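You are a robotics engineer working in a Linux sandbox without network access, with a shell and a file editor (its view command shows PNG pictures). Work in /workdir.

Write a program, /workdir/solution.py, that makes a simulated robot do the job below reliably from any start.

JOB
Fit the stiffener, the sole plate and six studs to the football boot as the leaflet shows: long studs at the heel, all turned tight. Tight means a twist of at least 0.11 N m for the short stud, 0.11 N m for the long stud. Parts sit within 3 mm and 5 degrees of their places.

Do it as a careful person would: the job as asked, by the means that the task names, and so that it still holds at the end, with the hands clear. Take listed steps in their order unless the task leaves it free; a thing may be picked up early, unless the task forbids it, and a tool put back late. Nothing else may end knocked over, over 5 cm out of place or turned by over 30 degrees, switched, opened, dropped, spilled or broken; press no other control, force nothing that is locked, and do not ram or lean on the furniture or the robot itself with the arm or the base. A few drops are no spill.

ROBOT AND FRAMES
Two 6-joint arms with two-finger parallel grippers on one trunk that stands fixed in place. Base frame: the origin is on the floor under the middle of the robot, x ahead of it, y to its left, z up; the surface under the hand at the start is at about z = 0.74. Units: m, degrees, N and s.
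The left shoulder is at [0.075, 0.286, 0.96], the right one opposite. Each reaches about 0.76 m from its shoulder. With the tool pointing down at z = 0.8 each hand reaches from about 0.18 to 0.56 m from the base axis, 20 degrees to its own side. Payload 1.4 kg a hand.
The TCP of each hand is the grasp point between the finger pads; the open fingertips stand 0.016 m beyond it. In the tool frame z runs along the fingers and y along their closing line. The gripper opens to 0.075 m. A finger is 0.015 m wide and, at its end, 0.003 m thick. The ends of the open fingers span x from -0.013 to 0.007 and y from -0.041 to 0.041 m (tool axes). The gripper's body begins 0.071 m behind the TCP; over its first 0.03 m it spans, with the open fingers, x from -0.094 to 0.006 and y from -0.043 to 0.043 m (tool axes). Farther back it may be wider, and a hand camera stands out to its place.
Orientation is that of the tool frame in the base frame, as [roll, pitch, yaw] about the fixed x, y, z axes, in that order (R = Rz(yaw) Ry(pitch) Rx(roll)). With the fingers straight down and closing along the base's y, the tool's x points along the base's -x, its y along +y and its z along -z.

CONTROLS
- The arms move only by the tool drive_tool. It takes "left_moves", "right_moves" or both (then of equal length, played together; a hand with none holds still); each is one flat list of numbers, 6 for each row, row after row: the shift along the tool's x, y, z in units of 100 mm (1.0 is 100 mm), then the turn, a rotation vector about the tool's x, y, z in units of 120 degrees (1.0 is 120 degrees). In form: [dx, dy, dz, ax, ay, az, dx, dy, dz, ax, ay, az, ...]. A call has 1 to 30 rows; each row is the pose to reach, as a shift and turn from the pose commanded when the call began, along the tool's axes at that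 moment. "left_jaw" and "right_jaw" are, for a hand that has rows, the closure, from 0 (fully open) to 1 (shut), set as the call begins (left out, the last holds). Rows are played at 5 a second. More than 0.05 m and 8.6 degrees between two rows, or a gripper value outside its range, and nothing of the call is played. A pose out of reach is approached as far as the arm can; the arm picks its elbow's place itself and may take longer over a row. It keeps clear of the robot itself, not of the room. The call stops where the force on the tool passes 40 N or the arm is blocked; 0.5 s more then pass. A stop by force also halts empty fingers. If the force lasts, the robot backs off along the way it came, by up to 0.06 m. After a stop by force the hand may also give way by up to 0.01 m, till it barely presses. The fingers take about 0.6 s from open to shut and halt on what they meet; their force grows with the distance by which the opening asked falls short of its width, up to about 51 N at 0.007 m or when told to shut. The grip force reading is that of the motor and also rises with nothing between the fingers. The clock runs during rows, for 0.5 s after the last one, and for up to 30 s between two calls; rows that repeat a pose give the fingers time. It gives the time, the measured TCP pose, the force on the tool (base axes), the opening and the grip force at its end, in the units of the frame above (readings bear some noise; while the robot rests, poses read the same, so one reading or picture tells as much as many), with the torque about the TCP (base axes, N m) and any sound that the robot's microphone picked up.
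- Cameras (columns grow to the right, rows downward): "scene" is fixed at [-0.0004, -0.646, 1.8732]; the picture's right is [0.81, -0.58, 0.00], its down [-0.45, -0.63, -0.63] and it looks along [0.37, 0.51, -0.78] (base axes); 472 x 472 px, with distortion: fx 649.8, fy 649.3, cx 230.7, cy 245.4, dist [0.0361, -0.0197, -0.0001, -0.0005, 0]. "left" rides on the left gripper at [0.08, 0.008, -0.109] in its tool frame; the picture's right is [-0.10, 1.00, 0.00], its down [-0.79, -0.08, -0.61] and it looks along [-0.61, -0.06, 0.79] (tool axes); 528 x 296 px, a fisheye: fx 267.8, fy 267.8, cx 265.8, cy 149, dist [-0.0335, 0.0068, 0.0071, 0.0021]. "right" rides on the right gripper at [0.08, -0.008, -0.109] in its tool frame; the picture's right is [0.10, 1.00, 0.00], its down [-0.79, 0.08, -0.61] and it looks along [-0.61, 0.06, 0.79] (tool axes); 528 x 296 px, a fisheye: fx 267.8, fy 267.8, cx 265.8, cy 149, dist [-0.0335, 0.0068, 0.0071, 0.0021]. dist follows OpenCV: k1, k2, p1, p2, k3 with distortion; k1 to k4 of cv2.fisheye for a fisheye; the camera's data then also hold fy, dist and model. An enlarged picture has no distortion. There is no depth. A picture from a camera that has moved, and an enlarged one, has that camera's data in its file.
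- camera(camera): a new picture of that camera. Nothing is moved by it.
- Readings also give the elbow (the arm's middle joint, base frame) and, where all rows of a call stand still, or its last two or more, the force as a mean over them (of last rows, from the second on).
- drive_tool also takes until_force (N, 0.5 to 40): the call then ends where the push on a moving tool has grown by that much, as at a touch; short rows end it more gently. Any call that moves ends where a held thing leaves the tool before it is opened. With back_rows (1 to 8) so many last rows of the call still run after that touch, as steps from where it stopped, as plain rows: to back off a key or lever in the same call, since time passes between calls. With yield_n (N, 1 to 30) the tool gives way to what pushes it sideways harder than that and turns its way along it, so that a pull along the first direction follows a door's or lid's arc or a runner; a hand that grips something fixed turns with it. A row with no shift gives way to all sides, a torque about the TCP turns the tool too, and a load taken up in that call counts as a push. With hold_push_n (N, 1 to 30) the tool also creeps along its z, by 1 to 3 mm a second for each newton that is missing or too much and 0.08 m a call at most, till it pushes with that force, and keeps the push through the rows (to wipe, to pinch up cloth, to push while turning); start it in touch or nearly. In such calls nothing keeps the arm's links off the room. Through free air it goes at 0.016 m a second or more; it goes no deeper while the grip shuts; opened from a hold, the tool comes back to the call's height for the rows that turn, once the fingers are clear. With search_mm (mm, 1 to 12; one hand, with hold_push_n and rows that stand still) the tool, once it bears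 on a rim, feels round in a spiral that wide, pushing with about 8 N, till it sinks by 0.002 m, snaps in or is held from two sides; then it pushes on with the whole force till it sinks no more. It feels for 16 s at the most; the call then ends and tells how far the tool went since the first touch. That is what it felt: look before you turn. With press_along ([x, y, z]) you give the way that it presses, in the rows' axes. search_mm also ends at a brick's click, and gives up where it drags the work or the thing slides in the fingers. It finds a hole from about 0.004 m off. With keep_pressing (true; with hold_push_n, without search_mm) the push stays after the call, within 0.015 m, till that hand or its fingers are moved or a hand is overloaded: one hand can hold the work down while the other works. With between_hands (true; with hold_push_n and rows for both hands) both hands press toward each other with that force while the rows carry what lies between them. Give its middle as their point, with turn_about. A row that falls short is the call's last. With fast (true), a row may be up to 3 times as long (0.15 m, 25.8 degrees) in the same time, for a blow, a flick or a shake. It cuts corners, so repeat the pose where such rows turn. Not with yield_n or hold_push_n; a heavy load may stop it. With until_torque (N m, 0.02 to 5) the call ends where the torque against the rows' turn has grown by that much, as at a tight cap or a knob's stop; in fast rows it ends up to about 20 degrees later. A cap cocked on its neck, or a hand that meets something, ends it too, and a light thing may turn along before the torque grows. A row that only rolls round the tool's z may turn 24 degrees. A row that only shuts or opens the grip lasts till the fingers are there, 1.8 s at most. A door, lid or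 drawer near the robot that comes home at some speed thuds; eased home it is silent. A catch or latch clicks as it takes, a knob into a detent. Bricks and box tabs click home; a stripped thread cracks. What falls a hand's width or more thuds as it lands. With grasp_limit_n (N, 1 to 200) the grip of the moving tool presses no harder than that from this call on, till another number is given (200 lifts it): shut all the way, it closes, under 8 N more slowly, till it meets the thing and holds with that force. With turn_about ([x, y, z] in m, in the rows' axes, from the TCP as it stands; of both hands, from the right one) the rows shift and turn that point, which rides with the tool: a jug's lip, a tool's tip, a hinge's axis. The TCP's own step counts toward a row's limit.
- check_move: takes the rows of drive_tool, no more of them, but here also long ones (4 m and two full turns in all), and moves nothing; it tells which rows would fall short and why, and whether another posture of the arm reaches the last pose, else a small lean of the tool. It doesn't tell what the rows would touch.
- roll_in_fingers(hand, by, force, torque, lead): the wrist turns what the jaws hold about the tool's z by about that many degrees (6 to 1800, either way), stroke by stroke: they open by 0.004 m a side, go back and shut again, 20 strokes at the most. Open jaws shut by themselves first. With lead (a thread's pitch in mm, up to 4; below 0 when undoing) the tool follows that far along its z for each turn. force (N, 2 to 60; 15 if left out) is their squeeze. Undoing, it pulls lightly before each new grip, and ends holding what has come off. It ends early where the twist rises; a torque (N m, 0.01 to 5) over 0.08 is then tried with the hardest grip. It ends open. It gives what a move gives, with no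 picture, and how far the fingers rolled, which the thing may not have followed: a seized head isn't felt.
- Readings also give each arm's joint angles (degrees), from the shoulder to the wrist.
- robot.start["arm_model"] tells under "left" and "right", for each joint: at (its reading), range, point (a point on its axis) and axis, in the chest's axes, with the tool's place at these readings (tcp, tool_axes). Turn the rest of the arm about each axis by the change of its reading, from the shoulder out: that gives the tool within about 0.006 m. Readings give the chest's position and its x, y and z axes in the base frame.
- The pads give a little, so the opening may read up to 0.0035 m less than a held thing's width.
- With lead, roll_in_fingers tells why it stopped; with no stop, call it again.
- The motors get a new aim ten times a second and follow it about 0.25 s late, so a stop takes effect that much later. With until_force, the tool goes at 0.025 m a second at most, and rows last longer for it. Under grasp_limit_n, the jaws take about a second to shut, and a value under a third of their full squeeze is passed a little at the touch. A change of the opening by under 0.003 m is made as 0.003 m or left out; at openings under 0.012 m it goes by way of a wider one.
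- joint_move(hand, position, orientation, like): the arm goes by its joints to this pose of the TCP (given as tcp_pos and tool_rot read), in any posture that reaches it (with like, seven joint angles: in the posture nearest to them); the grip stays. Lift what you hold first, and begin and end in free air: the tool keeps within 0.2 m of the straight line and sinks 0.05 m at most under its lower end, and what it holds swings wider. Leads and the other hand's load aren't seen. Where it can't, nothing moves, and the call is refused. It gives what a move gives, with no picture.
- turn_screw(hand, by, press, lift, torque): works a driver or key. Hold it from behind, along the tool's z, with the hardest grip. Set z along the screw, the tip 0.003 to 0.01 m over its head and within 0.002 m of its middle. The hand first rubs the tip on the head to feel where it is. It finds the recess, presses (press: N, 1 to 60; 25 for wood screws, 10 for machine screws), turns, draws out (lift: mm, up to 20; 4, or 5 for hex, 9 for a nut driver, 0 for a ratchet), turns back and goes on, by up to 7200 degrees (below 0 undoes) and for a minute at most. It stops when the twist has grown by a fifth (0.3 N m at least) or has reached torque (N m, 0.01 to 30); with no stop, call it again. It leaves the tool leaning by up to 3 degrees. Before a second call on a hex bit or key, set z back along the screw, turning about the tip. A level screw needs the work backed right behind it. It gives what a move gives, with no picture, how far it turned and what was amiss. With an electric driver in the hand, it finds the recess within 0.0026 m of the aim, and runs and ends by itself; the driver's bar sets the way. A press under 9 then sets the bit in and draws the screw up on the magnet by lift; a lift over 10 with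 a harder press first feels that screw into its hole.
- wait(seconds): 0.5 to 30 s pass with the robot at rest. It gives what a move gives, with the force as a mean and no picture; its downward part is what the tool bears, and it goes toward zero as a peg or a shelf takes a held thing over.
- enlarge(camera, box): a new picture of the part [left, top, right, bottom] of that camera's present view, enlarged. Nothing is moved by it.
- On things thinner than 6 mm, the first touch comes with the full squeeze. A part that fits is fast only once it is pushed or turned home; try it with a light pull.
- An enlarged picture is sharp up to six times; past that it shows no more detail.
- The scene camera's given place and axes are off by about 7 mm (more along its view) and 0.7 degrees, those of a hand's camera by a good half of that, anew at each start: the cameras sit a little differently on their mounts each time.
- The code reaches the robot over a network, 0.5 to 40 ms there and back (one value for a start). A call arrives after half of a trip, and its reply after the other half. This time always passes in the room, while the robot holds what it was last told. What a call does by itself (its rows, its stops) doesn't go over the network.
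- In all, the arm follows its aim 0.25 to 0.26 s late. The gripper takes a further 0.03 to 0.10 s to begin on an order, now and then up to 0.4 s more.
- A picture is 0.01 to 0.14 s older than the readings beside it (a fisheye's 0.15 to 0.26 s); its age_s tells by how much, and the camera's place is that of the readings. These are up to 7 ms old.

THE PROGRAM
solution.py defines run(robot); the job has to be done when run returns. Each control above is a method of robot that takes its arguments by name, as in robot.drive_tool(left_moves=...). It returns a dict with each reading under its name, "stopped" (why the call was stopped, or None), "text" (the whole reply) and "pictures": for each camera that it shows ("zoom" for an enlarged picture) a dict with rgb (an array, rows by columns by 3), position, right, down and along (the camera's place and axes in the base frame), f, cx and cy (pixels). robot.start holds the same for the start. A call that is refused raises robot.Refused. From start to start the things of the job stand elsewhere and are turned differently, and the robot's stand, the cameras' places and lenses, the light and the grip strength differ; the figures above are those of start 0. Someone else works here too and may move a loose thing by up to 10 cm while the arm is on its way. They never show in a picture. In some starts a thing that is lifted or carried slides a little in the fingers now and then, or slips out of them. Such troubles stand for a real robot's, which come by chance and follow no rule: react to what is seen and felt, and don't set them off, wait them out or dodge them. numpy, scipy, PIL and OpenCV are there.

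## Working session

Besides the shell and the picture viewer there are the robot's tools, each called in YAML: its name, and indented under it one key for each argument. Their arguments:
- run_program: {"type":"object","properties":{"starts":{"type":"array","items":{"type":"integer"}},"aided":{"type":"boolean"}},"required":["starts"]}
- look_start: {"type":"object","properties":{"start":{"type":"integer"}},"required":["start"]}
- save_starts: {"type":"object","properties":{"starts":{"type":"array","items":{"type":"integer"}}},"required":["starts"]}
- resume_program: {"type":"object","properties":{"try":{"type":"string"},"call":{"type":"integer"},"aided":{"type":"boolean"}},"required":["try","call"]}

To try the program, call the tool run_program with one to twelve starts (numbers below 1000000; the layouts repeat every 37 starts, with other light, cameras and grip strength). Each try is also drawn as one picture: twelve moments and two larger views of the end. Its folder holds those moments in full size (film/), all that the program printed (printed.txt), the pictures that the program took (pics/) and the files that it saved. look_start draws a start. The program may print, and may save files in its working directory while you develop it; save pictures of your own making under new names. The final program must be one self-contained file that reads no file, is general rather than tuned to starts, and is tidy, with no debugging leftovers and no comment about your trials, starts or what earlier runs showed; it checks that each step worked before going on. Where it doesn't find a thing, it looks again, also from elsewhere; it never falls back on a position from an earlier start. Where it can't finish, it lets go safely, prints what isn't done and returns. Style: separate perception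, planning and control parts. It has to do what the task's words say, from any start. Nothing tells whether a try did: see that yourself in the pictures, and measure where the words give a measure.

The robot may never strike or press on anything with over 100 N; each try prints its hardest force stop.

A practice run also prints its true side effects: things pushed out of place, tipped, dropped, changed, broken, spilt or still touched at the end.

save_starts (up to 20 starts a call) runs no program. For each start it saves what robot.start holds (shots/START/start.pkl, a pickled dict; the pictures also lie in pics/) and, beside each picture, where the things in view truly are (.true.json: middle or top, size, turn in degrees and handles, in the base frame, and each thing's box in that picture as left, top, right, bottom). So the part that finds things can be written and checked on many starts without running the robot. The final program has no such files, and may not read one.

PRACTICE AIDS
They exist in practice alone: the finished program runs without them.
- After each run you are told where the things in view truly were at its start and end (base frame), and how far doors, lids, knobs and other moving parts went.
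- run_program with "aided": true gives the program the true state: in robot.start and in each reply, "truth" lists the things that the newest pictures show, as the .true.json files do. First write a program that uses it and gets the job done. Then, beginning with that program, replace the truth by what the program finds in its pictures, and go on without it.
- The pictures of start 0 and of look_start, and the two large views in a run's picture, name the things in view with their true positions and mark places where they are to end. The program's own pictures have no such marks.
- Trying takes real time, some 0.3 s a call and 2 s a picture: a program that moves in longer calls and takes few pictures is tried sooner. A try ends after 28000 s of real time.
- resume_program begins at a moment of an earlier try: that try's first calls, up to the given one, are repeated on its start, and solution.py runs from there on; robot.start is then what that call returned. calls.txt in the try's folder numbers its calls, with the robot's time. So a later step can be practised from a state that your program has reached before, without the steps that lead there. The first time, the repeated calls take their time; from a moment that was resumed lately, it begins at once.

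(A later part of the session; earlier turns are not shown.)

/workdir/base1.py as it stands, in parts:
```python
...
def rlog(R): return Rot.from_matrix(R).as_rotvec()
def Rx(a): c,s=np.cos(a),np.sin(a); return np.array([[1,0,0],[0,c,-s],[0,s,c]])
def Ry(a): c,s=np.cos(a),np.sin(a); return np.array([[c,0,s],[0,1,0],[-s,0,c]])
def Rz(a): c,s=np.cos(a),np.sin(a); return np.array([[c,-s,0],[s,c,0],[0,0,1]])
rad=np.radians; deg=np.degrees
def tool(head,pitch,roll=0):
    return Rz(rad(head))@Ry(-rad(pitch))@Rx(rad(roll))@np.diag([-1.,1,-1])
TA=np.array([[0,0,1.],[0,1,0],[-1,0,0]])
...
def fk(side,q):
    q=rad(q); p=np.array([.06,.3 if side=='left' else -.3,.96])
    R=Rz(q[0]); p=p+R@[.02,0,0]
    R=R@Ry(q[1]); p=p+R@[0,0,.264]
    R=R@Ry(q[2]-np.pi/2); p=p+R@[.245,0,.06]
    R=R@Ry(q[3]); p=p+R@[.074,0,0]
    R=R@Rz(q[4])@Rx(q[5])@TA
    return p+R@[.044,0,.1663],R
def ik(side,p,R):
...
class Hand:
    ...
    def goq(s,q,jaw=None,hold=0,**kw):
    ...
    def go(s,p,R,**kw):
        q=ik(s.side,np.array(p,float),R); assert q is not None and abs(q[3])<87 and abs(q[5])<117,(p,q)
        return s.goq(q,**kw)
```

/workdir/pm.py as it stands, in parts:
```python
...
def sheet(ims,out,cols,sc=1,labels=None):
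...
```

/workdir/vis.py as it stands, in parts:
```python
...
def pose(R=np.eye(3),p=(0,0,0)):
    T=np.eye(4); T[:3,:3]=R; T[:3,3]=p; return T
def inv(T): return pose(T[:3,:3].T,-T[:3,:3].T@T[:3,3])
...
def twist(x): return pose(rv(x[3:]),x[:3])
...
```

```bash
cd /workdir && cat solution.py | head -150; cat devlib.py; cat geofit.py; cat an3.py; cat pm.py; cat rect.py; ls runs
```

```text
import numpy as np, cv2, json, pickle
def loadpic(path):
    p=json.load(open(path[:-4]+'.json'))
    for k in ('position','right','down','along','dist'):
        if k in p: p[k]=np.array(p[k],float)
    p['rgb']=cv2.imread(path)[...,::-1].copy()
    return p
def Rcam(p):
    R=np.array([p['right'],p['down'],p['along']]).T
    U,_,V=np.linalg.svd(R); return U@V
def unproj(p,uv):
    uv=np.asarray(uv,float).reshape(-1,1,2)
    K=np.array([[p['f'],0,p['cx']],[0,p.get('fy',p['f']),p['cy']],[0,0,1]])
    m=p.get('model')
    if m=='fisheye': n=cv2.fisheye.undistortPoints(uv,K,np.array(p['dist'],float))
    elif m: n=cv2.undistortPoints(uv,K,np.array(p['dist'],float))
    else: n=cv2.undistortPoints(uv,K,None)
    n=n.reshape(-1,2); d=np.c_[n,np.ones(len(n))]
    return d/np.linalg.norm(d,axis=1)[:,None]
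def onplane(p,uv,z):
    d=unproj(p,uv)@Rcam(p).T
    return p['position']+d*((z-p['position'][2])/d[:,2])[:,None]
def projc(p,X):
    X=np.asarray(X,float).reshape(-1,1,3)
    K=np.array([[p['f'],0,p['cx']],[0,p.get('fy',p['f']),p['cy']],[0,0,1]])
    m=p.get('model'); z=np.zeros(3)
    if m=='fisheye': return cv2.fisheye.projectPoints(X,z,z,K,np.array(p['dist'],float))[0].reshape(-1,2)
    return cv2.projectPoints(X,z,z,K,np.array(p['dist'],float) if m else None)[0].reshape(-1,2)
def proj(p,X):
    return projc(p,(np.asarray(X,float).reshape(-1,3)-p['position'])@Rcam(p))
import numpy as np, pickle, time, json
from scipy.spatial.transform import Rotation as Rot
np.set_printoptions(precision=3,suppress=True,linewidth=200)
LOG=[]
def rot_of(rpy): return Rot.from_euler('xyz',rpy,degrees=True).as_matrix()
def rv(v): return Rot.from_rotvec(v).as_matrix()
def rlog(R): return Rot.from_matrix(R).as_rotvec()
def Rx(a): c,s=np.cos(a),np.sin(a); return np.array([[1,0,0],[0,c,-s],[0,s,c]])
def Ry(a): c,s=np.cos(a),np.sin(a); return np.array([[c,0,s],[0,1,0],[-s,0,c]])
def Rz(a): c,s=np.cos(a),np.sin(a); return np.array([[c,-s,0],[s,c,0],[0,0,1]])
rad=np.radians; deg=np.degrees
def tool(head,pitch,roll=0):
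    return Rz(rad(head))@Ry(-rad(pitch))@Rx(rad(roll))@np.diag([-1.,1,-1])
TA=np.array([[0,0,1.],[0,1,0],[-1,0,0]])
FORE=np.hypot(.245,.06); FA=np.arctan2(.245,.06)
def fk(side,q):
    q=rad(q); p=np.array([.06,.3 if side=='left' else -.3,.96])
    R=Rz(q[0]); p=p+R@[.02,0,0]
    R=R@Ry(q[1]); p=p+R@[0,0,.264]
    R=R@Ry(q[2]-np.pi/2); p=p+R@[.245,0,.06]
    R=R@Ry(q[3]); p=p+R@[.074,0,0]
    R=R@Rz(q[4])@Rx(q[5])@TA
    return p+R@[.044,0,.1663],R
def ik(side,p,R):
    c=p-R@[.044,0,.1663]-[.06,.3 if side=='left' else -.3,.96]
    q1=np.arctan2(c[1],c[0]); z=Rz(-q1)@R[:,2]
    q5=np.arcsin(z[1]); ph=np.arctan2(-z[2],z[0])
    r=np.hypot(c[0],c[1])-.02-.074*np.cos(ph); h=c[2]+.074*np.sin(ph)
    cb=(r*r+h*h-.264**2-FORE**2)/(2*.264*FORE)
    if cb>1: return None
    b=np.arccos(cb); q2=np.arctan2(r,h)-np.arctan2(FORE*np.sin(b),.264+FORE*cb)
    q3=b-FA+np.pi/2; q4=ph-(q2+q3-np.pi/2)
    M=(Rz(q1)@Ry(ph)@Rz(q5)).T@R@TA.T
    return deg([q1,q2,q3,q4,q5,np.arctan2(M[2,1],M[1,1])])
class Hand:
    def __init__(s,robot,side):
        s.robot=robot; s.side=side; s.take(robot.start); s.qc=s.q.copy()
    def take(s,r):
        s.r=r; s.p=np.array(r[s.side+'_tcp_pos']); s.R=rot_of(r[s.side+'_tool_rot'])
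        a=np.array(r[s.side+'_joint angles'])[[0,1,3,4,5,6]]; k=-1 if s.side=='left' else 1
        s.q=np.array([k*a[0],a[1],a[2],a[3],-k*(a[4]-90),k*a[5]])
        s.qik=ik(s.side,s.p,s.R); s.F=np.r_[r[s.side+'_force'],r[s.side+'_moment']]
    def rows(s,qs,jaw=None,tag='',**kw):
        p0,R0=fk(s.side,s.qc); out=[]
        for q in qs:
            p,R=fk(s.side,q); out+=list(R0.T@(p-p0)*10)+list(deg(rlog(R0.T@R))/120)
        a={s.side+'_moves':[float(x) for x in out]}
        if jaw is not None: a[s.side+'_jaw']=jaw
        r=s.robot.drive_tool(**a,**kw); s.take(r); s.qc=np.array(qs[-1],float)
        LOG.append(dict(tag=tag,side=s.side,qc=s.qc.copy(),qs=np.array(qs),q=s.q.copy(),qik=s.qik,p=s.p,R=s.R,F=s.F,t=r['t'],text=r['text']))
        if 'reach' in r['text'] or r['stopped']: print('!!',r['stopped'],[l for l in r['text'].split('\n') if 'reach' in l])
        return r
    def goq(s,q,jaw=None,hold=0,**kw):
        q=np.array(q,float); n=1
        while True:
            qs=[s.qc+(q-s.qc)*k/n for k in range(n+1)]; P=[fk(s.side,x) for x in qs]
            if all(np.linalg.norm(a[0]-b[0])<.04 and deg(np.linalg.norm(rlog(a[1].T@b[1])))<7 for a,b in zip(P,P[1:])): break
            n+=1
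        qs=qs[1:]+[q]*hold
        for i in range(0,len(qs),30): r=s.rows(qs[i:i+30],jaw,**kw)
        return r
    def go(s,p,R,**kw):
        q=ik(s.side,np.array(p,float),R); assert q is not None and abs(q[3])<87 and abs(q[5])<117,(p,q)
        return s.goq(q,**kw)
PICS=[]
def run(robot):
    H=Hand(robot,'right'); L=Hand(robot,'left')
    sc=robot.start['pictures']['scene']
    H.go([0.12,-0.53,1.0],tool(-75,0)); L.go([0.12,0.53,1.0],tool(75,0))
    r=robot.camera(camera='scene'); T={t['name']:t for t in r['truth']}
    PICS.append(dict(pic=r['pictures']['scene'],tag='scene',truth=r['truth']))
    def z(c,half,tag):
        uv=proj(sc,[c])[0]; w=max(40,sc['f']*half/np.linalg.norm(np.array(c)-sc['position'])); uv=np.clip(uv,w,472-w)
        r=robot.enlarge(camera='scene',box=[int(uv[0]-w),int(uv[1]-w),int(uv[0]+w),int(uv[1]+w)])
        PICS.append(dict(pic=r['pictures']['zoom'],tag=tag,truth=r['truth']))
    z([.53,0,.858],.16,'boot'); z([.53,.06,.858],.08,'heel')
    for n,h in (('sole plate',.155),('stiffener',.06),('stud block',.1)):
        if n in T: z(T[n]['centre'],h,n)
    pickle.dump(PICS,open('pics.pkl','wb'))
import numpy as np, cv2, json, pickle
def loadpic(path):
    p=json.load(open(path[:-4]+'.json'))
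    for k in ('position','right','down','along','dist'):
        if k in p: p[k]=np.array(p[k],float)
    p['rgb']=cv2.imread(path)[...,::-1].copy()
    return p
def Rcam(p):
    R=np.array([p['right'],p['down'],p['along']]).T
    U,_,V=np.linalg.svd(R); return U@V
def unproj(p,uv):
    uv=np.asarray(uv,float).reshape(-1,1,2)
    K=np.array([[p['f'],0,p['cx']],[0,p.get('fy',p['f']),p['cy']],[0,0,1]])
    m=p.get('model')
    if m=='fisheye': n=cv2.fisheye.undistortPoints(uv,K,np.array(p['dist'],float))
    elif m: n=cv2.undistortPoints(uv,K,np.array(p['dist'],float))
    else: n=cv2.undistortPoints(uv,K,None)
    n=n.reshape(-1,2); d=np.c_[n,np.ones(len(n))]
    return d/np.linalg.norm(d,axis=1)[:,None]
def onplane(p,uv,z):
    d=unproj(p,uv)@Rcam(p).T
    return p['position']+d*((z-p['position'][2])/d[:,2])[:,None]
def projc(p,X):
    X=np.asarray(X,float).reshape(-1,1,3)
    K=np.array([[p['f'],0,p['cx']],[0,p.get('fy',p['f']),p['cy']],[0,0,1]])
    m=p.get('model'); z=np.zeros(3)
    if m=='fisheye': return cv2.fisheye.projectPoints(X,z,z,K,np.array(p['dist'],float))[0].reshape(-1,2)
    return cv2.projectPoints(X,z,z,K,np.array(p['dist'],float) if m else None)[0].reshape(-1,2)
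def proj(p,X):
    return projc(p,(np.asarray(X,float).reshape(-1,3)-p['position'])@Rcam(p))
from models import *
from scipy.spatial import cKDTree
def geofit(items,edges,G,steps,ranges=(2,1.5,1,1,.7,.7),verbose=True):
    """items: list of dict(V=views,T=pose, fixed=bool). joint refinement of G[keys] and poses"""
    keys=list(steps)
    for rg in ranges:
        nk=len(keys); AA=np.eye(nk)*.05; bb=np.zeros(nk); back=[]; allr=[]; tot=0
        for o in items:
            T=o['T']; ed=o.get('edges',edges); E=ed(inv(T)[:3,3]); M=[]
            for v in o['V']:
                for g,(X,Tn,ch,wt) in enumerate(E):
                    if not len(X): continue
                    C=app(T,X); sc=v.f[0]/np.maximum(C[:,2] if v.model is None else np.linalg.norm(C,axis=1),.05)*1e-3
                    i,m,n,st,nt=search(v,T,X,Tn,ch,np.clip(rg*sc,2,60)); tot+=nt
                    if len(i): M.append((v,g,X[i],Tn[i],m,n,sc[i],wt*(.3 if v.model else 1)))
            def res(T,XX): return np.concatenate([((m[0].pix(app(T,X))-m[4])*m[5]).sum(1)/m[6] for m,X in zip(M,XX)])
            X0=[m[2] for m in M]; r=res(T,X0); wt=np.concatenate([np.full(len(m[2]),m[7]) for m in M])
            Jp=np.array([(res(T@twist(d),X0)-r)/1e-6 for d in np.eye(6)*1e-6]).T; Jg=[]
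            for k in keys:
                G[k]+=steps[k]*.02; E2=ed(inv(T)[:3,3]); G[k]-=steps[k]*.02
                XX=[]
                for m in M:
                    Y=E2[m[1]][0]; d,j=cKDTree(Y).query(m[2]); XX.append(np.where((d<5e-5)[:,None],Y[j],m[2]))
                Jg.append((res(T,XX)-r)/.02)
            Jg=np.array(Jg).T; w=wt/(1+(r/max(.2,rg*.4))**2)**2/.3**2
            App=Jp.T@(Jp*w[:,None])+np.diag(1/np.array(o.get('sd',[.02]*3+[.1]*3))**2); Apg=Jp.T@(Jg*w[:,None]); Ai=np.linalg.inv(App); bp=Jp.T@(w*r)
            AA+=Jg.T@(Jg*w[:,None])-Apg.T@Ai@Apg; bb+=Jg.T@(w*r)-Apg.T@Ai@bp; back.append((Ai,Apg,bp)); allr.append(r)
            o['dbg']=[(m[0],m[4],((m[0].pix(app(T,m[2]))-m[4])*m[5]).sum(1)/m[6],m[2]) for m in M]
        dg=-np.linalg.solve(AA,bb)
        for k,d in zip(keys,dg): G[k]+=d*steps[k]
        for o,(Ai,Apg,bp) in zip(items,back): o['T']=o['T']@twist(-Ai@(bp+Apg@dg))
        r=np.concatenate(allr)
        if verbose: print(rg,'inl %.3f med %.3f'%((abs(r)<.3).sum()/tot,np.median(abs(r))),{k:round(float(G[k]),5) for k in keys})
from geofit import *
from pm import *
P=pickle.load(open('runs/008_start1/pics.pkl','rb')); O=pickle.load(open('an1.pkl','rb'))
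for o in O: o['V']=[View(P[o['i']+k]['pic']) for k in range(3)]
geofit(O,boot_edges,G,dict(ih=1e-3,pd=1e-3,ir=1e-3,ic=1e-3,px0=1,px1=1,ph=1,py=1e-3,sz=1e-3,sx=.005,sy=.01,ox=1e-3,oy=1e-3),ranges=(3,3,2,2,2,1.5,1.5,1,1,.7,.7))
ims=[];lab=[]
for o in O:
    if o['i'] in (3,15,39,48,90,108):
        for v in o['V'][1:]: ims.append(draw(v,o['T'],boot_edges,o['dbg'])); lab.append(o['i'])
    del o['V'],o['dbg']
sheet(ims,'v/a.png',4,.9,lab); pickle.dump(O,open('an3.pkl','wb'))
import pickle,cv2,numpy as np
def sheet(ims,out,cols,sc=1,labels=None):
    o=[]
    for i,im in enumerate(ims):
        im=cv2.resize(np.ascontiguousarray(im),None,fx=sc,fy=sc,interpolation=cv2.INTER_CUBIC if sc>1 else cv2.INTER_AREA)
        if im.ndim==2: im=cv2.cvtColor(im,cv2.COLOR_GRAY2RGB)
        cv2.putText(im,str(labels[i] if labels else i),(3,14),0,0.5,(255,255,0),1); o.append(im)
    H=max(i.shape[0] for i in o);W=max(i.shape[1] for i in o)
    o=[cv2.copyMakeBorder(i,0,H-i.shape[0],0,W-i.shape[1],0) for i in o]
    while len(o)%cols: o.append(o[0]*0)
    cv2.imwrite(out,np.vstack([np.hstack(o[i:i+cols]) for i in range(0,len(o),cols)])[...,::-1])
from devlib import *
from pm import sheet
def rectify(p,c,yaw,z,hx,hy,res):
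    xs=np.arange(-hx,hx,res)+res/2; ys=np.arange(hy,-hy,-res)-res/2
    X,Y=np.meshgrid(xs,ys); a=np.radians(yaw)
    P=np.stack([c[0]+X*np.cos(a)-Y*np.sin(a),c[1]+X*np.sin(a)+Y*np.cos(a),X*0+z],-1).reshape(-1,3)
    C=(P-p['position'])@Rcam(p)
    if p.get('model'): uv=projc(p,C)
    else: uv=np.c_[p['cx']+p['f']*C[:,0]/C[:,2],p['cy']+p['f']*C[:,1]/C[:,2]]
    uv=uv.reshape(X.shape+(2,)).astype(np.float32)
    return cv2.remap(p['rgb'],uv[...,0],uv[...,1],cv2.INTER_CUBIC)
003_start1
004_start1
005_start1
006_start1
007_start1
008_start1
009_start13
009_start14
009_start20
009_start21
009_start23
009_start30
009_start31
009_start35
```

View /workdir/start0/pics/000_scene.png

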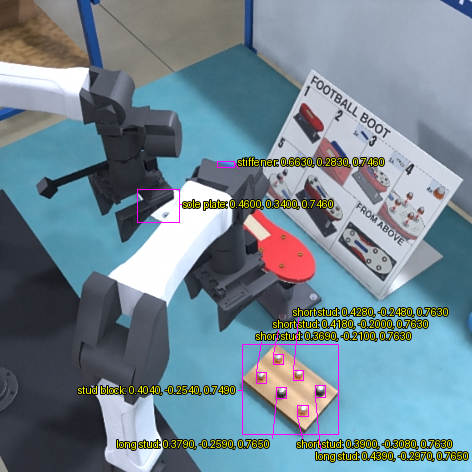

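```bash
cd /workdir && python -c "
import pickle
from pm import *
P=pickle.load(open('runs/008_start1/pics.pkl','rb'))
print([(i,p['tag'],p.get('side')) for i,p in enumerate(P)])
print(P[0].keys())
idx=[i for i,p in enumerate(P) if p['tag'] in('block','studs')]
sheet([P[i]['pic']['rgb'] for i in idx],'v/a.png',4,.8,idx)
"; cat shots/0/pics/000_scene.true.json | head -60
```

```text
[(0, 'boot', 'right'), (1, 'fore', 'right'), (2, 'heel', 'right'), (3, 'boot', 'right'), (4, 'fore', 'right'), (5, 'heel', 'right'), (6, 'boot', 'right'), (7, 'fore', 'right'), (8, 'heel', 'right'), (9, 'boot', 'right'), (10, 'fore', 'right'), (11, 'heel', 'right'), (12, 'boot', 'right'), (13, 'fore', 'right'), (14, 'heel', 'right'), (15, 'boot', 'right'), (16, 'fore', 'right'), (17, 'heel', 'right'), (18, 'boot', 'right'), (19, 'fore', 'right'), (20, 'heel', 'right'), (21, 'boot', 'right'), (22, 'fore', 'right'), (23, 'heel', 'right'), (24, 'boot', 'right'), (25, 'fore', 'right'), (26, 'heel', 'right'), (27, 'boot', 'right'), (28, 'fore', 'right'), (29, 'heel', 'right'), (30, 'boot', 'right'), (31, 'fore', 'right'), (32, 'heel', 'right'), (33, 'boot', 'right'), (34, 'fore', 'right'), (35, 'heel', 'right'), (36, 'boot', 'right'), (37, 'fore', 'right'), (38, 'heel', 'right'), (39, 'boot', 'right'), (40, 'fore', 'right'), (41, 'heel', 'right'), (42, 'boot', 'right'), (43, 'fore', 'right'), (44, 'heel', 'right'), (45, 'boot', 'right'), (46, 'fore', 'right'), (47, 'heel', 'right'), (48, 'boot', 'right'), (49, 'fore', 'right'), (50, 'heel', 'right'), (51, 'boot', 'right'), (52, 'fore', 'right'), (53, 'heel', 'right'), (54, 'boot', 'right'), (55, 'fore', 'right'), (56, 'heel', 'right'), (57, 'boot', 'right'), (58, 'fore', 'right'), (59, 'heel', 'right'), (60, 'block', 'right'), (61, 'studs', 'right'),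 (62, 'studs', 'right'), (63, 'block', 'right'), (64, 'studs', 'right'), (65, 'studs', 'right'), (66, 'block', 'right'), (67, 'studs', 'right'), (68, 'studs', 'right'), (69, 'block', 'right'), (70, 'studs', 'right'), (71, 'studs', 'right'), (72, 'plate', 'left'), (73, 'plateh', 'left'), (74, 'platef', 'left'), (75, 'plate', 'left'), (76, 'plateh', 'left'), (77, 'platef', 'left'), (78, 'plate', 'left'), (79, 'plateh', 'left'), (80, 'platef', 'left'), (81, 'plate', 'left'), (82, 'plateh', 'left'), (83, 'platef', 'left'), (84, 'stiff', 'left'), (85, 'stiffz', 'left'), (86, 'stiff', 'left'), (87, 'stiffz', 'left'), (88, 'stiff', 'left'), (89, 'stiffz', 'left'), (90, 'boot', 'left'), (91, 'fore', 'left'), (92, 'heel', 'left'), (93, 'boot', 'left'), (94, 'fore', 'left'), (95, 'heel', 'left'), (96, 'boot', 'left'), (97, 'fore', 'left'), (98, 'heel', 'left'), (99, 'boot', 'left'), (100, 'fore', 'left'), (101, 'heel', 'left'), (102, 'boot', 'left'), (103, 'fore', 'left'), (104, 'heel', 'left'), (105, 'boot', 'left'), (106, 'fore', 'left'), (107, 'heel', 'left'), (108, 'boot', 'left'), (109, 'fore', 'left'), (110, 'heel', 'left')]
dict_keys(['pic', 'side', 'q', 'qik', 'qc', 'p', 'R', 'tag', 'gap'])
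{"time_s": 0.0, "things": [{"name": "stiffener", "centre": [0.663, 0.283, 0.746], "size": [0.09, 0.026, 0.012], "yaw": -58.0, "tilt": 0, "foot_top_z": [0.74, 0.752], "box": [217, 161, 234, 167]}, {"name": "sole plate", "centre": [0.46, 0.34, 0.746], "size": [0.28, 0.099, 0.012], "yaw": -82.0, "tilt": 0, "foot_top_z": [0.74, 0.752], "box": [137, 189, 179, 222]}, {"name": "short stud", "centre": [0.369, -0.21, 0.763], "size": [0.019, 0.019, 0.02], "yaw": -78.0, "tilt": 0, "foot_top_z": [0.753, 0.773], "box": [256, 372, 266, 383]}, {"name": "short stud", "centre": [0.39, -0.308, 0.763], "size": [0.019, 0.019, 0.02], "yaw": -78.0, "tilt": 0, "foot_top_z": [0.753, 0.773], "box": [297, 405, 308, 416]}, {"name": "short stud", "centre": [0.418, -0.2, 0.763], "size": [0.019, 0.019, 0.02], "yaw": -78.0, "tilt": 0, "foot_top_z": [0.753, 0.773], "box": [273, 354, 283, 364]}, {"name": "short stud", "centre": [0.428, -0.248, 0.763], "size": [0.019, 0.019, 0.02], "yaw": -78.0, "tilt": 0, "foot_top_z": [0.753, 0.773], "box": [293, 370, 303, 380]}, {"name": "long stud", "centre": [0.379, -0.259, 0.765], "size": [0.019, 0.019, 0.024], "yaw": -78.0, "tilt": 0, "foot_top_z": [0.753, 0.777], "box": [276, 387, 286, 398]}, {"name": "long stud", "centre": [0.439, -0.297, 0.765], "size": [0.019, 0.019, 0.024], "yaw": -78.0, "tilt": 0, "foot_top_z": [0.753, 0.777], "box": [315, 385, 325, 397]}, {"name": "stud block", "centre": [0.404, -0.254, 0.749], "size": [0.15, 0.1, 0.018], "yaw": -78.0, "tilt": 0, "foot_top_z": [0.74, 0.758], "box": [242, 344, 338, 434]}]}
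```

View /workdir/v/a.png

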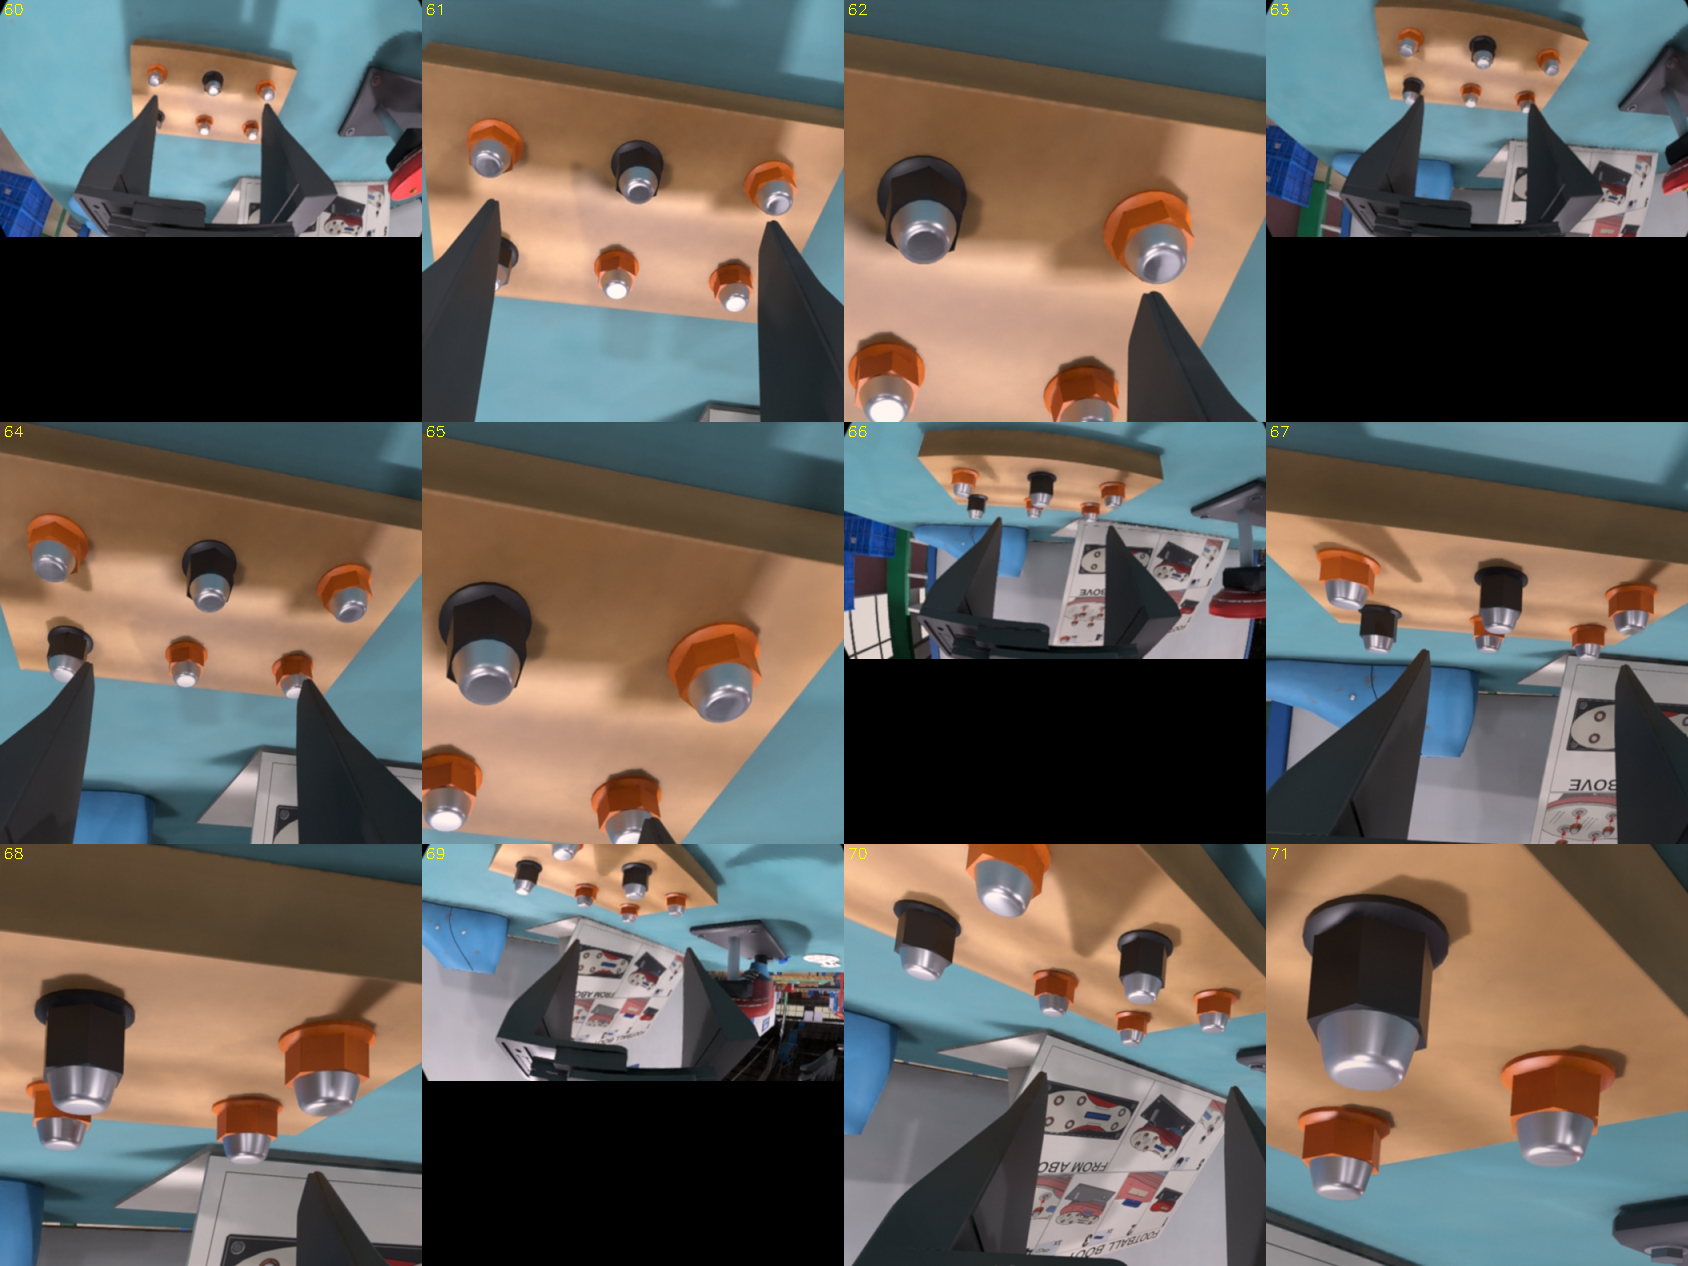

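```bash
cd /workdir && cat > an4.py <<'EOF'
from models import *
from base1 import *
from scipy.optimize import least_squares
P=pickle.load(open('runs/008_start1/pics.pkl','rb')); O=pickle.load(open('an3.pkl','rb'))
def frames(side,q):
    q=rad(q); p=np.array([.06,.3 if side=='left' else -.3,.96]); F=[]
    R=Rz(q[0]); F.append((p,R[:,2])); p=p+R@[.02,0,0]
    R=R@Ry(q[1]); F.append((p,R[:,1])); p=p+R@[0,0,.264]
    R=R@Ry(q[2]-np.pi/2); F.append((p,R[:,1])); p=p+R@[.245,0,.06]
    R=R@Ry(q[3]); F.append((p,R[:,1])); p=p+R@[.074,0,0]
    R=R@Rz(q[4]); F.append((p,R[:,2])); R=R@Rx(q[5]); F.append((p,R[:,0])); R=R@TA
    return F,p,R
def grav(side,q):
    F,pw,R=frames(side,q)
    M=[(1.3,(F[1][0]+F[2][0])/2,1),(1.0,(F[2][0]+F[3][0])/2,2),(.45,F[3][0]*.3+pw*.7,3),(.4,pw+R@[0,0,.03],4),(.6,pw+R@[.025,0,.08],5)]
    return np.array([sum(np.cross(c-F[j][0],[0,0,-9.81*m])@F[j][1] for m,c,k in M if k>=j) for j in range(6)])
if __name__=='__main__':
  for side in ('right','left'):
    S=[o for o in O if o['side']==side]
    for o in S:
        o['qq']=P[o['i']]['qik']; o['qc']=P[o['i']]['qc']; o['g']=grav(side,o['qq'])
    cam=inv(pose(S[0]['R'],S[0]['p']))@S[0]['read']
    print(side,len(S),cam)
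    for use in ('off','off+sag','off+sag+lag'):
        def res(x,pr=True):
            B=pose(Rz(rad(-90)),[.535,0,.863])@twist(x[:6]*[1e-3,1e-3,1e-3,1e-2,1e-2,1e-2]); C=cam@twist(x[6:12]*[1e-3,1e-3,1e-3,1e-2,1e-2,1e-2]); r=[]
            for o in S:
                q=o['qq']+x[12:18]
                if 'sag' in use: q=q+x[18:24]*o['g']
                if 'lag' in use: q=q+x[24:30]*np.clip(o['qc']-o['qq'],-1.5,1.5)
                p,R=fk(side,q); Tm=B@inv(o['T'])@inv(C)
                r.append(np.r_[(Tm[:3,3]-p)*1e3,deg(rlog(Tm[:3,:3]@R.T))*3])
            r=np.array(r)
            if not pr: return r
            return np.r_[r.ravel(),x*np.r_[.01,.01,.1,1,1,.01,[.15]*3,[.8]*3,[.2]*6,[.3]*6,[.3]*6]]
        s=least_squares(res,np.zeros(30),loss='soft_l1'); r=res(s.x,False)
        print(use,'rms',np.sqrt((r**2).mean(0))/[1,1,1,3,3,3]); print(s.x.reshape(5,6))
    for o,e in zip(S,r): print(o['i'],o['qq'].round(0),e/[1,1,1,3,3,3],o['g'].round(2))
EOF
python an4.py
```

```text
right 20 [[ 0.098 -0.787 -0.609  0.08 ]
 [ 0.995  0.077  0.06  -0.008]
 [-0.    -0.612  0.791 -0.111]
 [ 0.     0.     0.     1.   ]]
off rms [0.498 1.015 0.522 0.086 0.133 0.089]
[[-5.358  7.446  3.447 -0.488  1.114 -0.012]
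 [ 0.313 -1.72   1.219  0.989 -0.256 -0.136]
 [-0.739 -0.03  -0.174 -2.363  2.887  1.625]
 [ 0.     0.     0.     0.     0.     0.   ]
 [ 0.     0.     0.     0.     0.     0.   ]]
off+sag rms [0.523 0.924 0.37  0.086 0.093 0.095]
[[-5.407  6.316  3.576 -0.22   0.457  0.228]
 [ 0.487 -3.111  2.011  1.102 -0.194 -0.105]
 [-0.541 -1.101 -1.166 -2.452  2.505  1.441]
 [-0.     0.06   0.226  0.314 -0.025 -0.096]
 [ 0.     0.     0.     0.     0.     0.   ]]
off+sag+lag rms [0.289 0.446 0.197 0.052 0.06  0.069]
[[-8.381  5.035  2.503 -0.106  0.339  1.102]
 [ 0.571 -2.994  0.144  0.896 -0.109 -0.053]
 [-0.163 -0.302 -0.873 -2.295  2.454  1.27 ]
 [ 0.     0.051  0.027  0.329  0.572 -0.005]
 [-0.504 -0.053 -0.056 -0.041 -0.164 -0.083]]
0 [27. 40. 64. 45. -1.  1.] [ 0.132 -0.09  -0.028  0.072 -0.073 -0.043] [ 0.   10.64  5.48  0.66  0.    0.  ]
3 [27. 38. 78. 31. -1.  1.] [ 0.126  0.164  0.316  0.013  0.039 -0.013] [ 0.   10.4   5.42  0.71  0.   -0.  ]
6 [ 24.  39.  74.  36.  17. -26.] [-0.144  0.364  0.132 -0.018 -0.053  0.001] [ 0.   10.49  5.48  0.7  -0.09  0.  ]
9 [ 30.  39.  73.  37. -19.  30.] [-0.062  0.04  -0.231 -0.075  0.031 -0.082] [ 0.   10.52  5.45  0.68  0.1  -0.  ]
12 [28. 39. 77. 31. -2.  3.] [ 0.098 -0.392  0.12   0.003  0.068  0.024] [ 0.   10.45  5.43  0.72  0.01  0.  ]
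15 [28. 30. 98.  6. -2.  2.] [-0.25   0.317  0.023 -0.028 -0.016 -0.053] [ 0.    9.45  5.43  1.02  0.01 -0.  ]
18 [ 24.  40.  76.  24.  24. -27.] [-0.012 -0.378  0.173  0.007 -0.016 -0.015] [ 0.   10.73  5.6   0.88 -0.14  0.  ]
21 [ 33.  40.  76.  24. -22.  25.] [ 0.284  0.172 -0.235 -0.007 -0.088 -0.01 ] [ 0.   10.74  5.61  0.89  0.13 -0.  ]
24 [26. 38. 76. 42. -1.  1.] [-0.107  0.278  0.159 -0.036 -0.013  0.016] [ 0.   10.16  5.26  0.5   0.01  0.  ]
27 [ 28.  39.  70.  52. -16.  39.] [-0.135  0.267 -0.045  0.013  0.     0.006] [ 0.   10.26  5.22  0.41  0.07 -0.  ]
30 [ 23.  40.  69.  53.  17. -44.] [-0.149 -0.325 -0.034 -0.081 -0.111 -0.057] [ 0.   10.31  5.2   0.39 -0.07  0.  ]
33 [30. 48. 50. 62.  0. -0.] [-0.392  0.291 -0.118 -0.048 -0.051 -0.048] [ 0.   11.16  5.21  0.42 -0.   -0.  ]
36 [34. 41. 71. 30.  1. -0.] [ 0.279  0.228  0.038 -0.052  0.071 -0.006] [ 0.   10.89  5.62  0.84 -0.   -0.  ]
39 [42. 46. 66. 24.  1. -0.] [ 0.682 -1.036  0.083  0.079  0.136  0.088] [ 0.   11.52  5.73  0.96 -0.   -0.  ]
42 [39. 51. 59. 23.  1. -0.] [-0.424  0.118 -0.071  0.09  -0.048  0.177] [ 0.   12.1   5.83  1.03 -0.   -0.  ]
45 [ 44.  58.  45.  33. -24.  24.] [-0.325 -0.605  0.343  0.07   0.061  0.174] [ 0.   12.58  5.78  0.96  0.13 -0.  ]
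48 [ 35.  58.  45.  33.  21. -21.] [-0.207  1.061 -0.45   0.008 -0.034 -0.011] [ 0.   12.6   5.77  0.94 -0.12 -0.  ]
51 [39. 55. 56. 23.  1. -1.] [ 0.056 -0.57   0.2   -0.095  0.052  0.034] [ 0.   12.35  5.79  1.   -0.01  0.  ]
54 [33. 40. 66. 34. -1.  2.] [ 0.609 -0.239 -0.206  0.014 -0.01  -0.043] [ 0.   10.82  5.71  0.89  0.01  0.  ]
57 [24. 31. 72. 47.  2. -5.] [ 0.078  0.198 -0.209  0.001  0.002 -0.054] [ 0.    9.55  5.48  0.65 -0.01  0.  ]
left 7 [[-0.098 -0.787 -0.61   0.081]
 [ 0.995 -0.077 -0.06   0.008]
 [ 0.    -0.613  0.79  -0.109]
 [ 0.     0.     0.     1.   ]]
off rms [0.513 0.538 1.024 0.128 0.665 0.259]
[[-6.935 -5.453  1.707 -0.564 -0.549  0.138]
 [ 1.241  2.566  6.728  0.783 -0.729 -0.442]
 [ 0.967 -0.653  1.425 -0.055 -0.738  3.807]
 [ 0.     0.     0.     0.     0.     0.   ]
 [ 0.     0.     0.     0.     0.     0.   ]]
off+sag rms [0.625 0.616 0.685 0.119 0.318 0.29 ]
[[-1.028 -5.591  3.488 -0.354 -0.338 -1.906]
 [ 2.39   4.021  6.448  0.563 -1.371 -0.816]
 [ 0.283 -1.431 -4.181  0.182 -0.374  4.225]
 [ 0.     0.15   0.772  0.519 -0.966  0.169]
 [ 0.     0.     0.     0.     0.     0.   ]]
off+sag+lag rms [0.367 0.541 0.244 0.082 0.258 0.164]
[[-0.184 -5.637  3.341 -0.117  0.045 -2.202]
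 [ 2.494  5.778  4.921  0.735 -1.588 -0.909]
 [ 0.101 -0.191 -2.628 -0.138 -0.039  4.274]
 [ 0.     0.057  0.508  0.163 -1.357  0.166]
 [-0.276 -0.082  0.048  0.076 -0.079 -0.303]]
90 [-27.  40.  64.  46.  -2.   3.] [ 0.196  0.103 -0.372  0.056 -0.039  0.088] [ 0.   10.62  5.49  0.67  0.01  0.  ]
93 [-21.  51.  48.  63. -36.  63.] [-0.339  0.254  0.096 -0.103  0.252  0.068] [ 0.   11.46  5.2   0.39  0.23 -0.  ]
96 [-31.  43.  68.  40.  16. -26.] [ 0.236 -1.091  0.09   0.01   0.183  0.109] [ 0.   10.86  5.43  0.63 -0.09 -0.  ]
99 [-34.  38.  79.  20.  -3.   4.] [ 0.363  0.834 -0.249 -0.118  0.079 -0.085] [ 0.   10.56  5.64  0.94  0.02 -0.  ]
102 [-23.  38.  77.  31. -22.  29.] [-0.284  0.055  0.405  0.115 -0.129 -0.062] [ 0.   10.42  5.48  0.74  0.13  0.  ]
105 [-24.  38.  67.  49.   1.  -3.] [ 0.379 -0.286 -0.131  0.07  -0.014  0.154] [ 0.   10.3   5.36  0.54 -0.    0.  ]
108 [ -22.   47.   55.   73.   -9. -112.] [-0.613 -0.032  0.129 -0.04  -0.586 -0.359] [ 0.   10.89  5.    0.18  0.22  0.  ]
```

```bash
cd /workdir && cat > exp_f.py <<'EOF'
PICS=[]
def run(robot):
    H=Hand(robot,'right'); L=Hand(robot,'left')
    def snap(h,tag,box=None,other=None):
        r=robot.camera(camera=h.side) if box is None else robot.enlarge(camera=h.side,box=[int(b) for b in box])
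        pic=r['pictures'][h.side if box is None else 'zoom']
        PICS.append(dict(pic=pic,side=h.side,q=h.qik,p=h.p,R=h.R,tag=tag,gap=h.r[h.side+'_finger_gap'],op=other and (other.p,other.R)))
        return pic
    import cv2
    def px(pic,X):
        C=(np.array(X)-pic['position'])@np.array([pic['right'],pic['down'],pic['along']]).T
        K=np.array([[pic['f'],0,pic['cx']],[0,pic['fy'],pic['cy']],[0,0,1]])
        return cv2.fisheye.projectPoints(C.reshape(1,1,3),np.zeros(3),np.zeros(3),K,np.array(pic['dist'],float))[0].ravel()
    H.go([0.25,-0.45,.95],tool(-20,-15)); L.go([0.25,0.45,.95],tool(20,-15))
    for h in (H,L):
        for jaw in (0,.4,.8,1):
            h.goq(h.qc,jaw=jaw,hold=4); pic=snap(h,'f'); g=h.r[h.side+'_finger_gap']; print(h.side,jaw,g)
            for s in (-1,1):
                u=px(pic,h.p+h.R@[0,s*g/2,0.005]); snap(h,'tip',[u[0]-44,u[1]-44,u[0]+44,u[1]+44])
    L.go([0.33,0.12,.93],tool(-85,50),jaw=0)
    for hd in (5,50,95):
        H.go([0.33,-0.05,.93],tool(hd,0),jaw=1 if hd<60 else .8,hold=3)
        pic=snap(L,'side',other=H); u=px(pic,H.p); snap(L,'sidez',[u[0]-44,u[1]-44,u[0]+44,u[1]+44],other=H)
    pickle.dump(PICS,open('pics.pkl','wb'))
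EOF
cat base1.py exp_f.py > solution.py; python -c "
from base1 import *
for s,p,R in [('right',[0.25,-0.45,.95],tool(-20,-15)),('left',[0.33,0.12,.93],tool(-85,50))]+[('right',[0.33,-0.05,.93],tool(h,0)) for h in (5,50,95)]: print(ik(s,np.array(p),R))"
```

```text
[-33.543  16.373  97.074  81.154  -3.475 -13.098]
[-17.272  -3.047 126.642  32.097 -45.145  57.496]
[38.967 30.015 77.905 72.08   0.    33.967]
[43.565 31.971 74.892 73.136  0.    -6.435]
[ 47.828  28.308  80.485  71.207   0.    -47.172]
```

run_program:
  starts: [1]

```text
start 1: the program ran to its end; ended at 30 s after 44 calls; force stops 0; side effects: none; picture: runs/010_start1/film.png
truly, at the start (base frame, m): stiffener middle [0.495, 0.224, 0.746], turned -111.0 degrees; sole plate middle [0.362, 0.278, 0.746], turned -75.0 degrees; short stud middle [0.51, -0.268, 0.763], turned -97.0 degrees; short stud middle [0.499, -0.367, 0.763], turned -97.0 degrees; short stud middle [0.56, -0.274, 0.763], turned -97.0 degrees; short stud middle [0.554, -0.323, 0.763], turned -97.0 degrees; long stud middle [0.505, -0.317, 0.765], turned -97.0 degrees; long stud middle [0.548, -0.373, 0.765], turned -97.0 degrees
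truly, at the end (base frame, m): stiffener middle [0.495, 0.224, 0.746], turned -111.0 degrees; sole plate middle [0.362, 0.278, 0.746], turned -75.0 degrees; short stud middle [0.51, -0.268, 0.763], turned -97.0 degrees; short stud middle [0.499, -0.367, 0.763], turned -97.0 degrees; short stud middle [0.56, -0.274, 0.763], turned -97.0 degrees; short stud middle [0.554, -0.323, 0.763], turned -97.0 degrees; long stud middle [0.505, -0.317, 0.765], turned -97.0 degrees; long stud middle [0.548, -0.373, 0.765], turned -97.0 degrees; stud block middle [0.529, -0.32, 0.749], turned -97.0 degrees
right 0 0.075
right 0.4 0.0449
right 0.8 0.0149
right 1 0.0
left 0 0.075
left 0.4 0.0449
left 0.8 0.0149
left 1 0.0
```

```bash
cd /workdir && python -c "
import pickle
from pm import *
P=pickle.load(open('runs/010_start1/pics.pkl','rb'))
idx=list(range(12))
sheet([P[i]['pic']['rgb'] for i in idx],'v/a.png',6,.6,idx)
idx=list(range(24,30))
sheet([P[i]['pic']['rgb'][::-1,::-1] for i in idx[::2]+idx[1::2]],'v/b.png',3,1.1,idx[::2]+idx[1::2])
"
```

```text
(no output)
```

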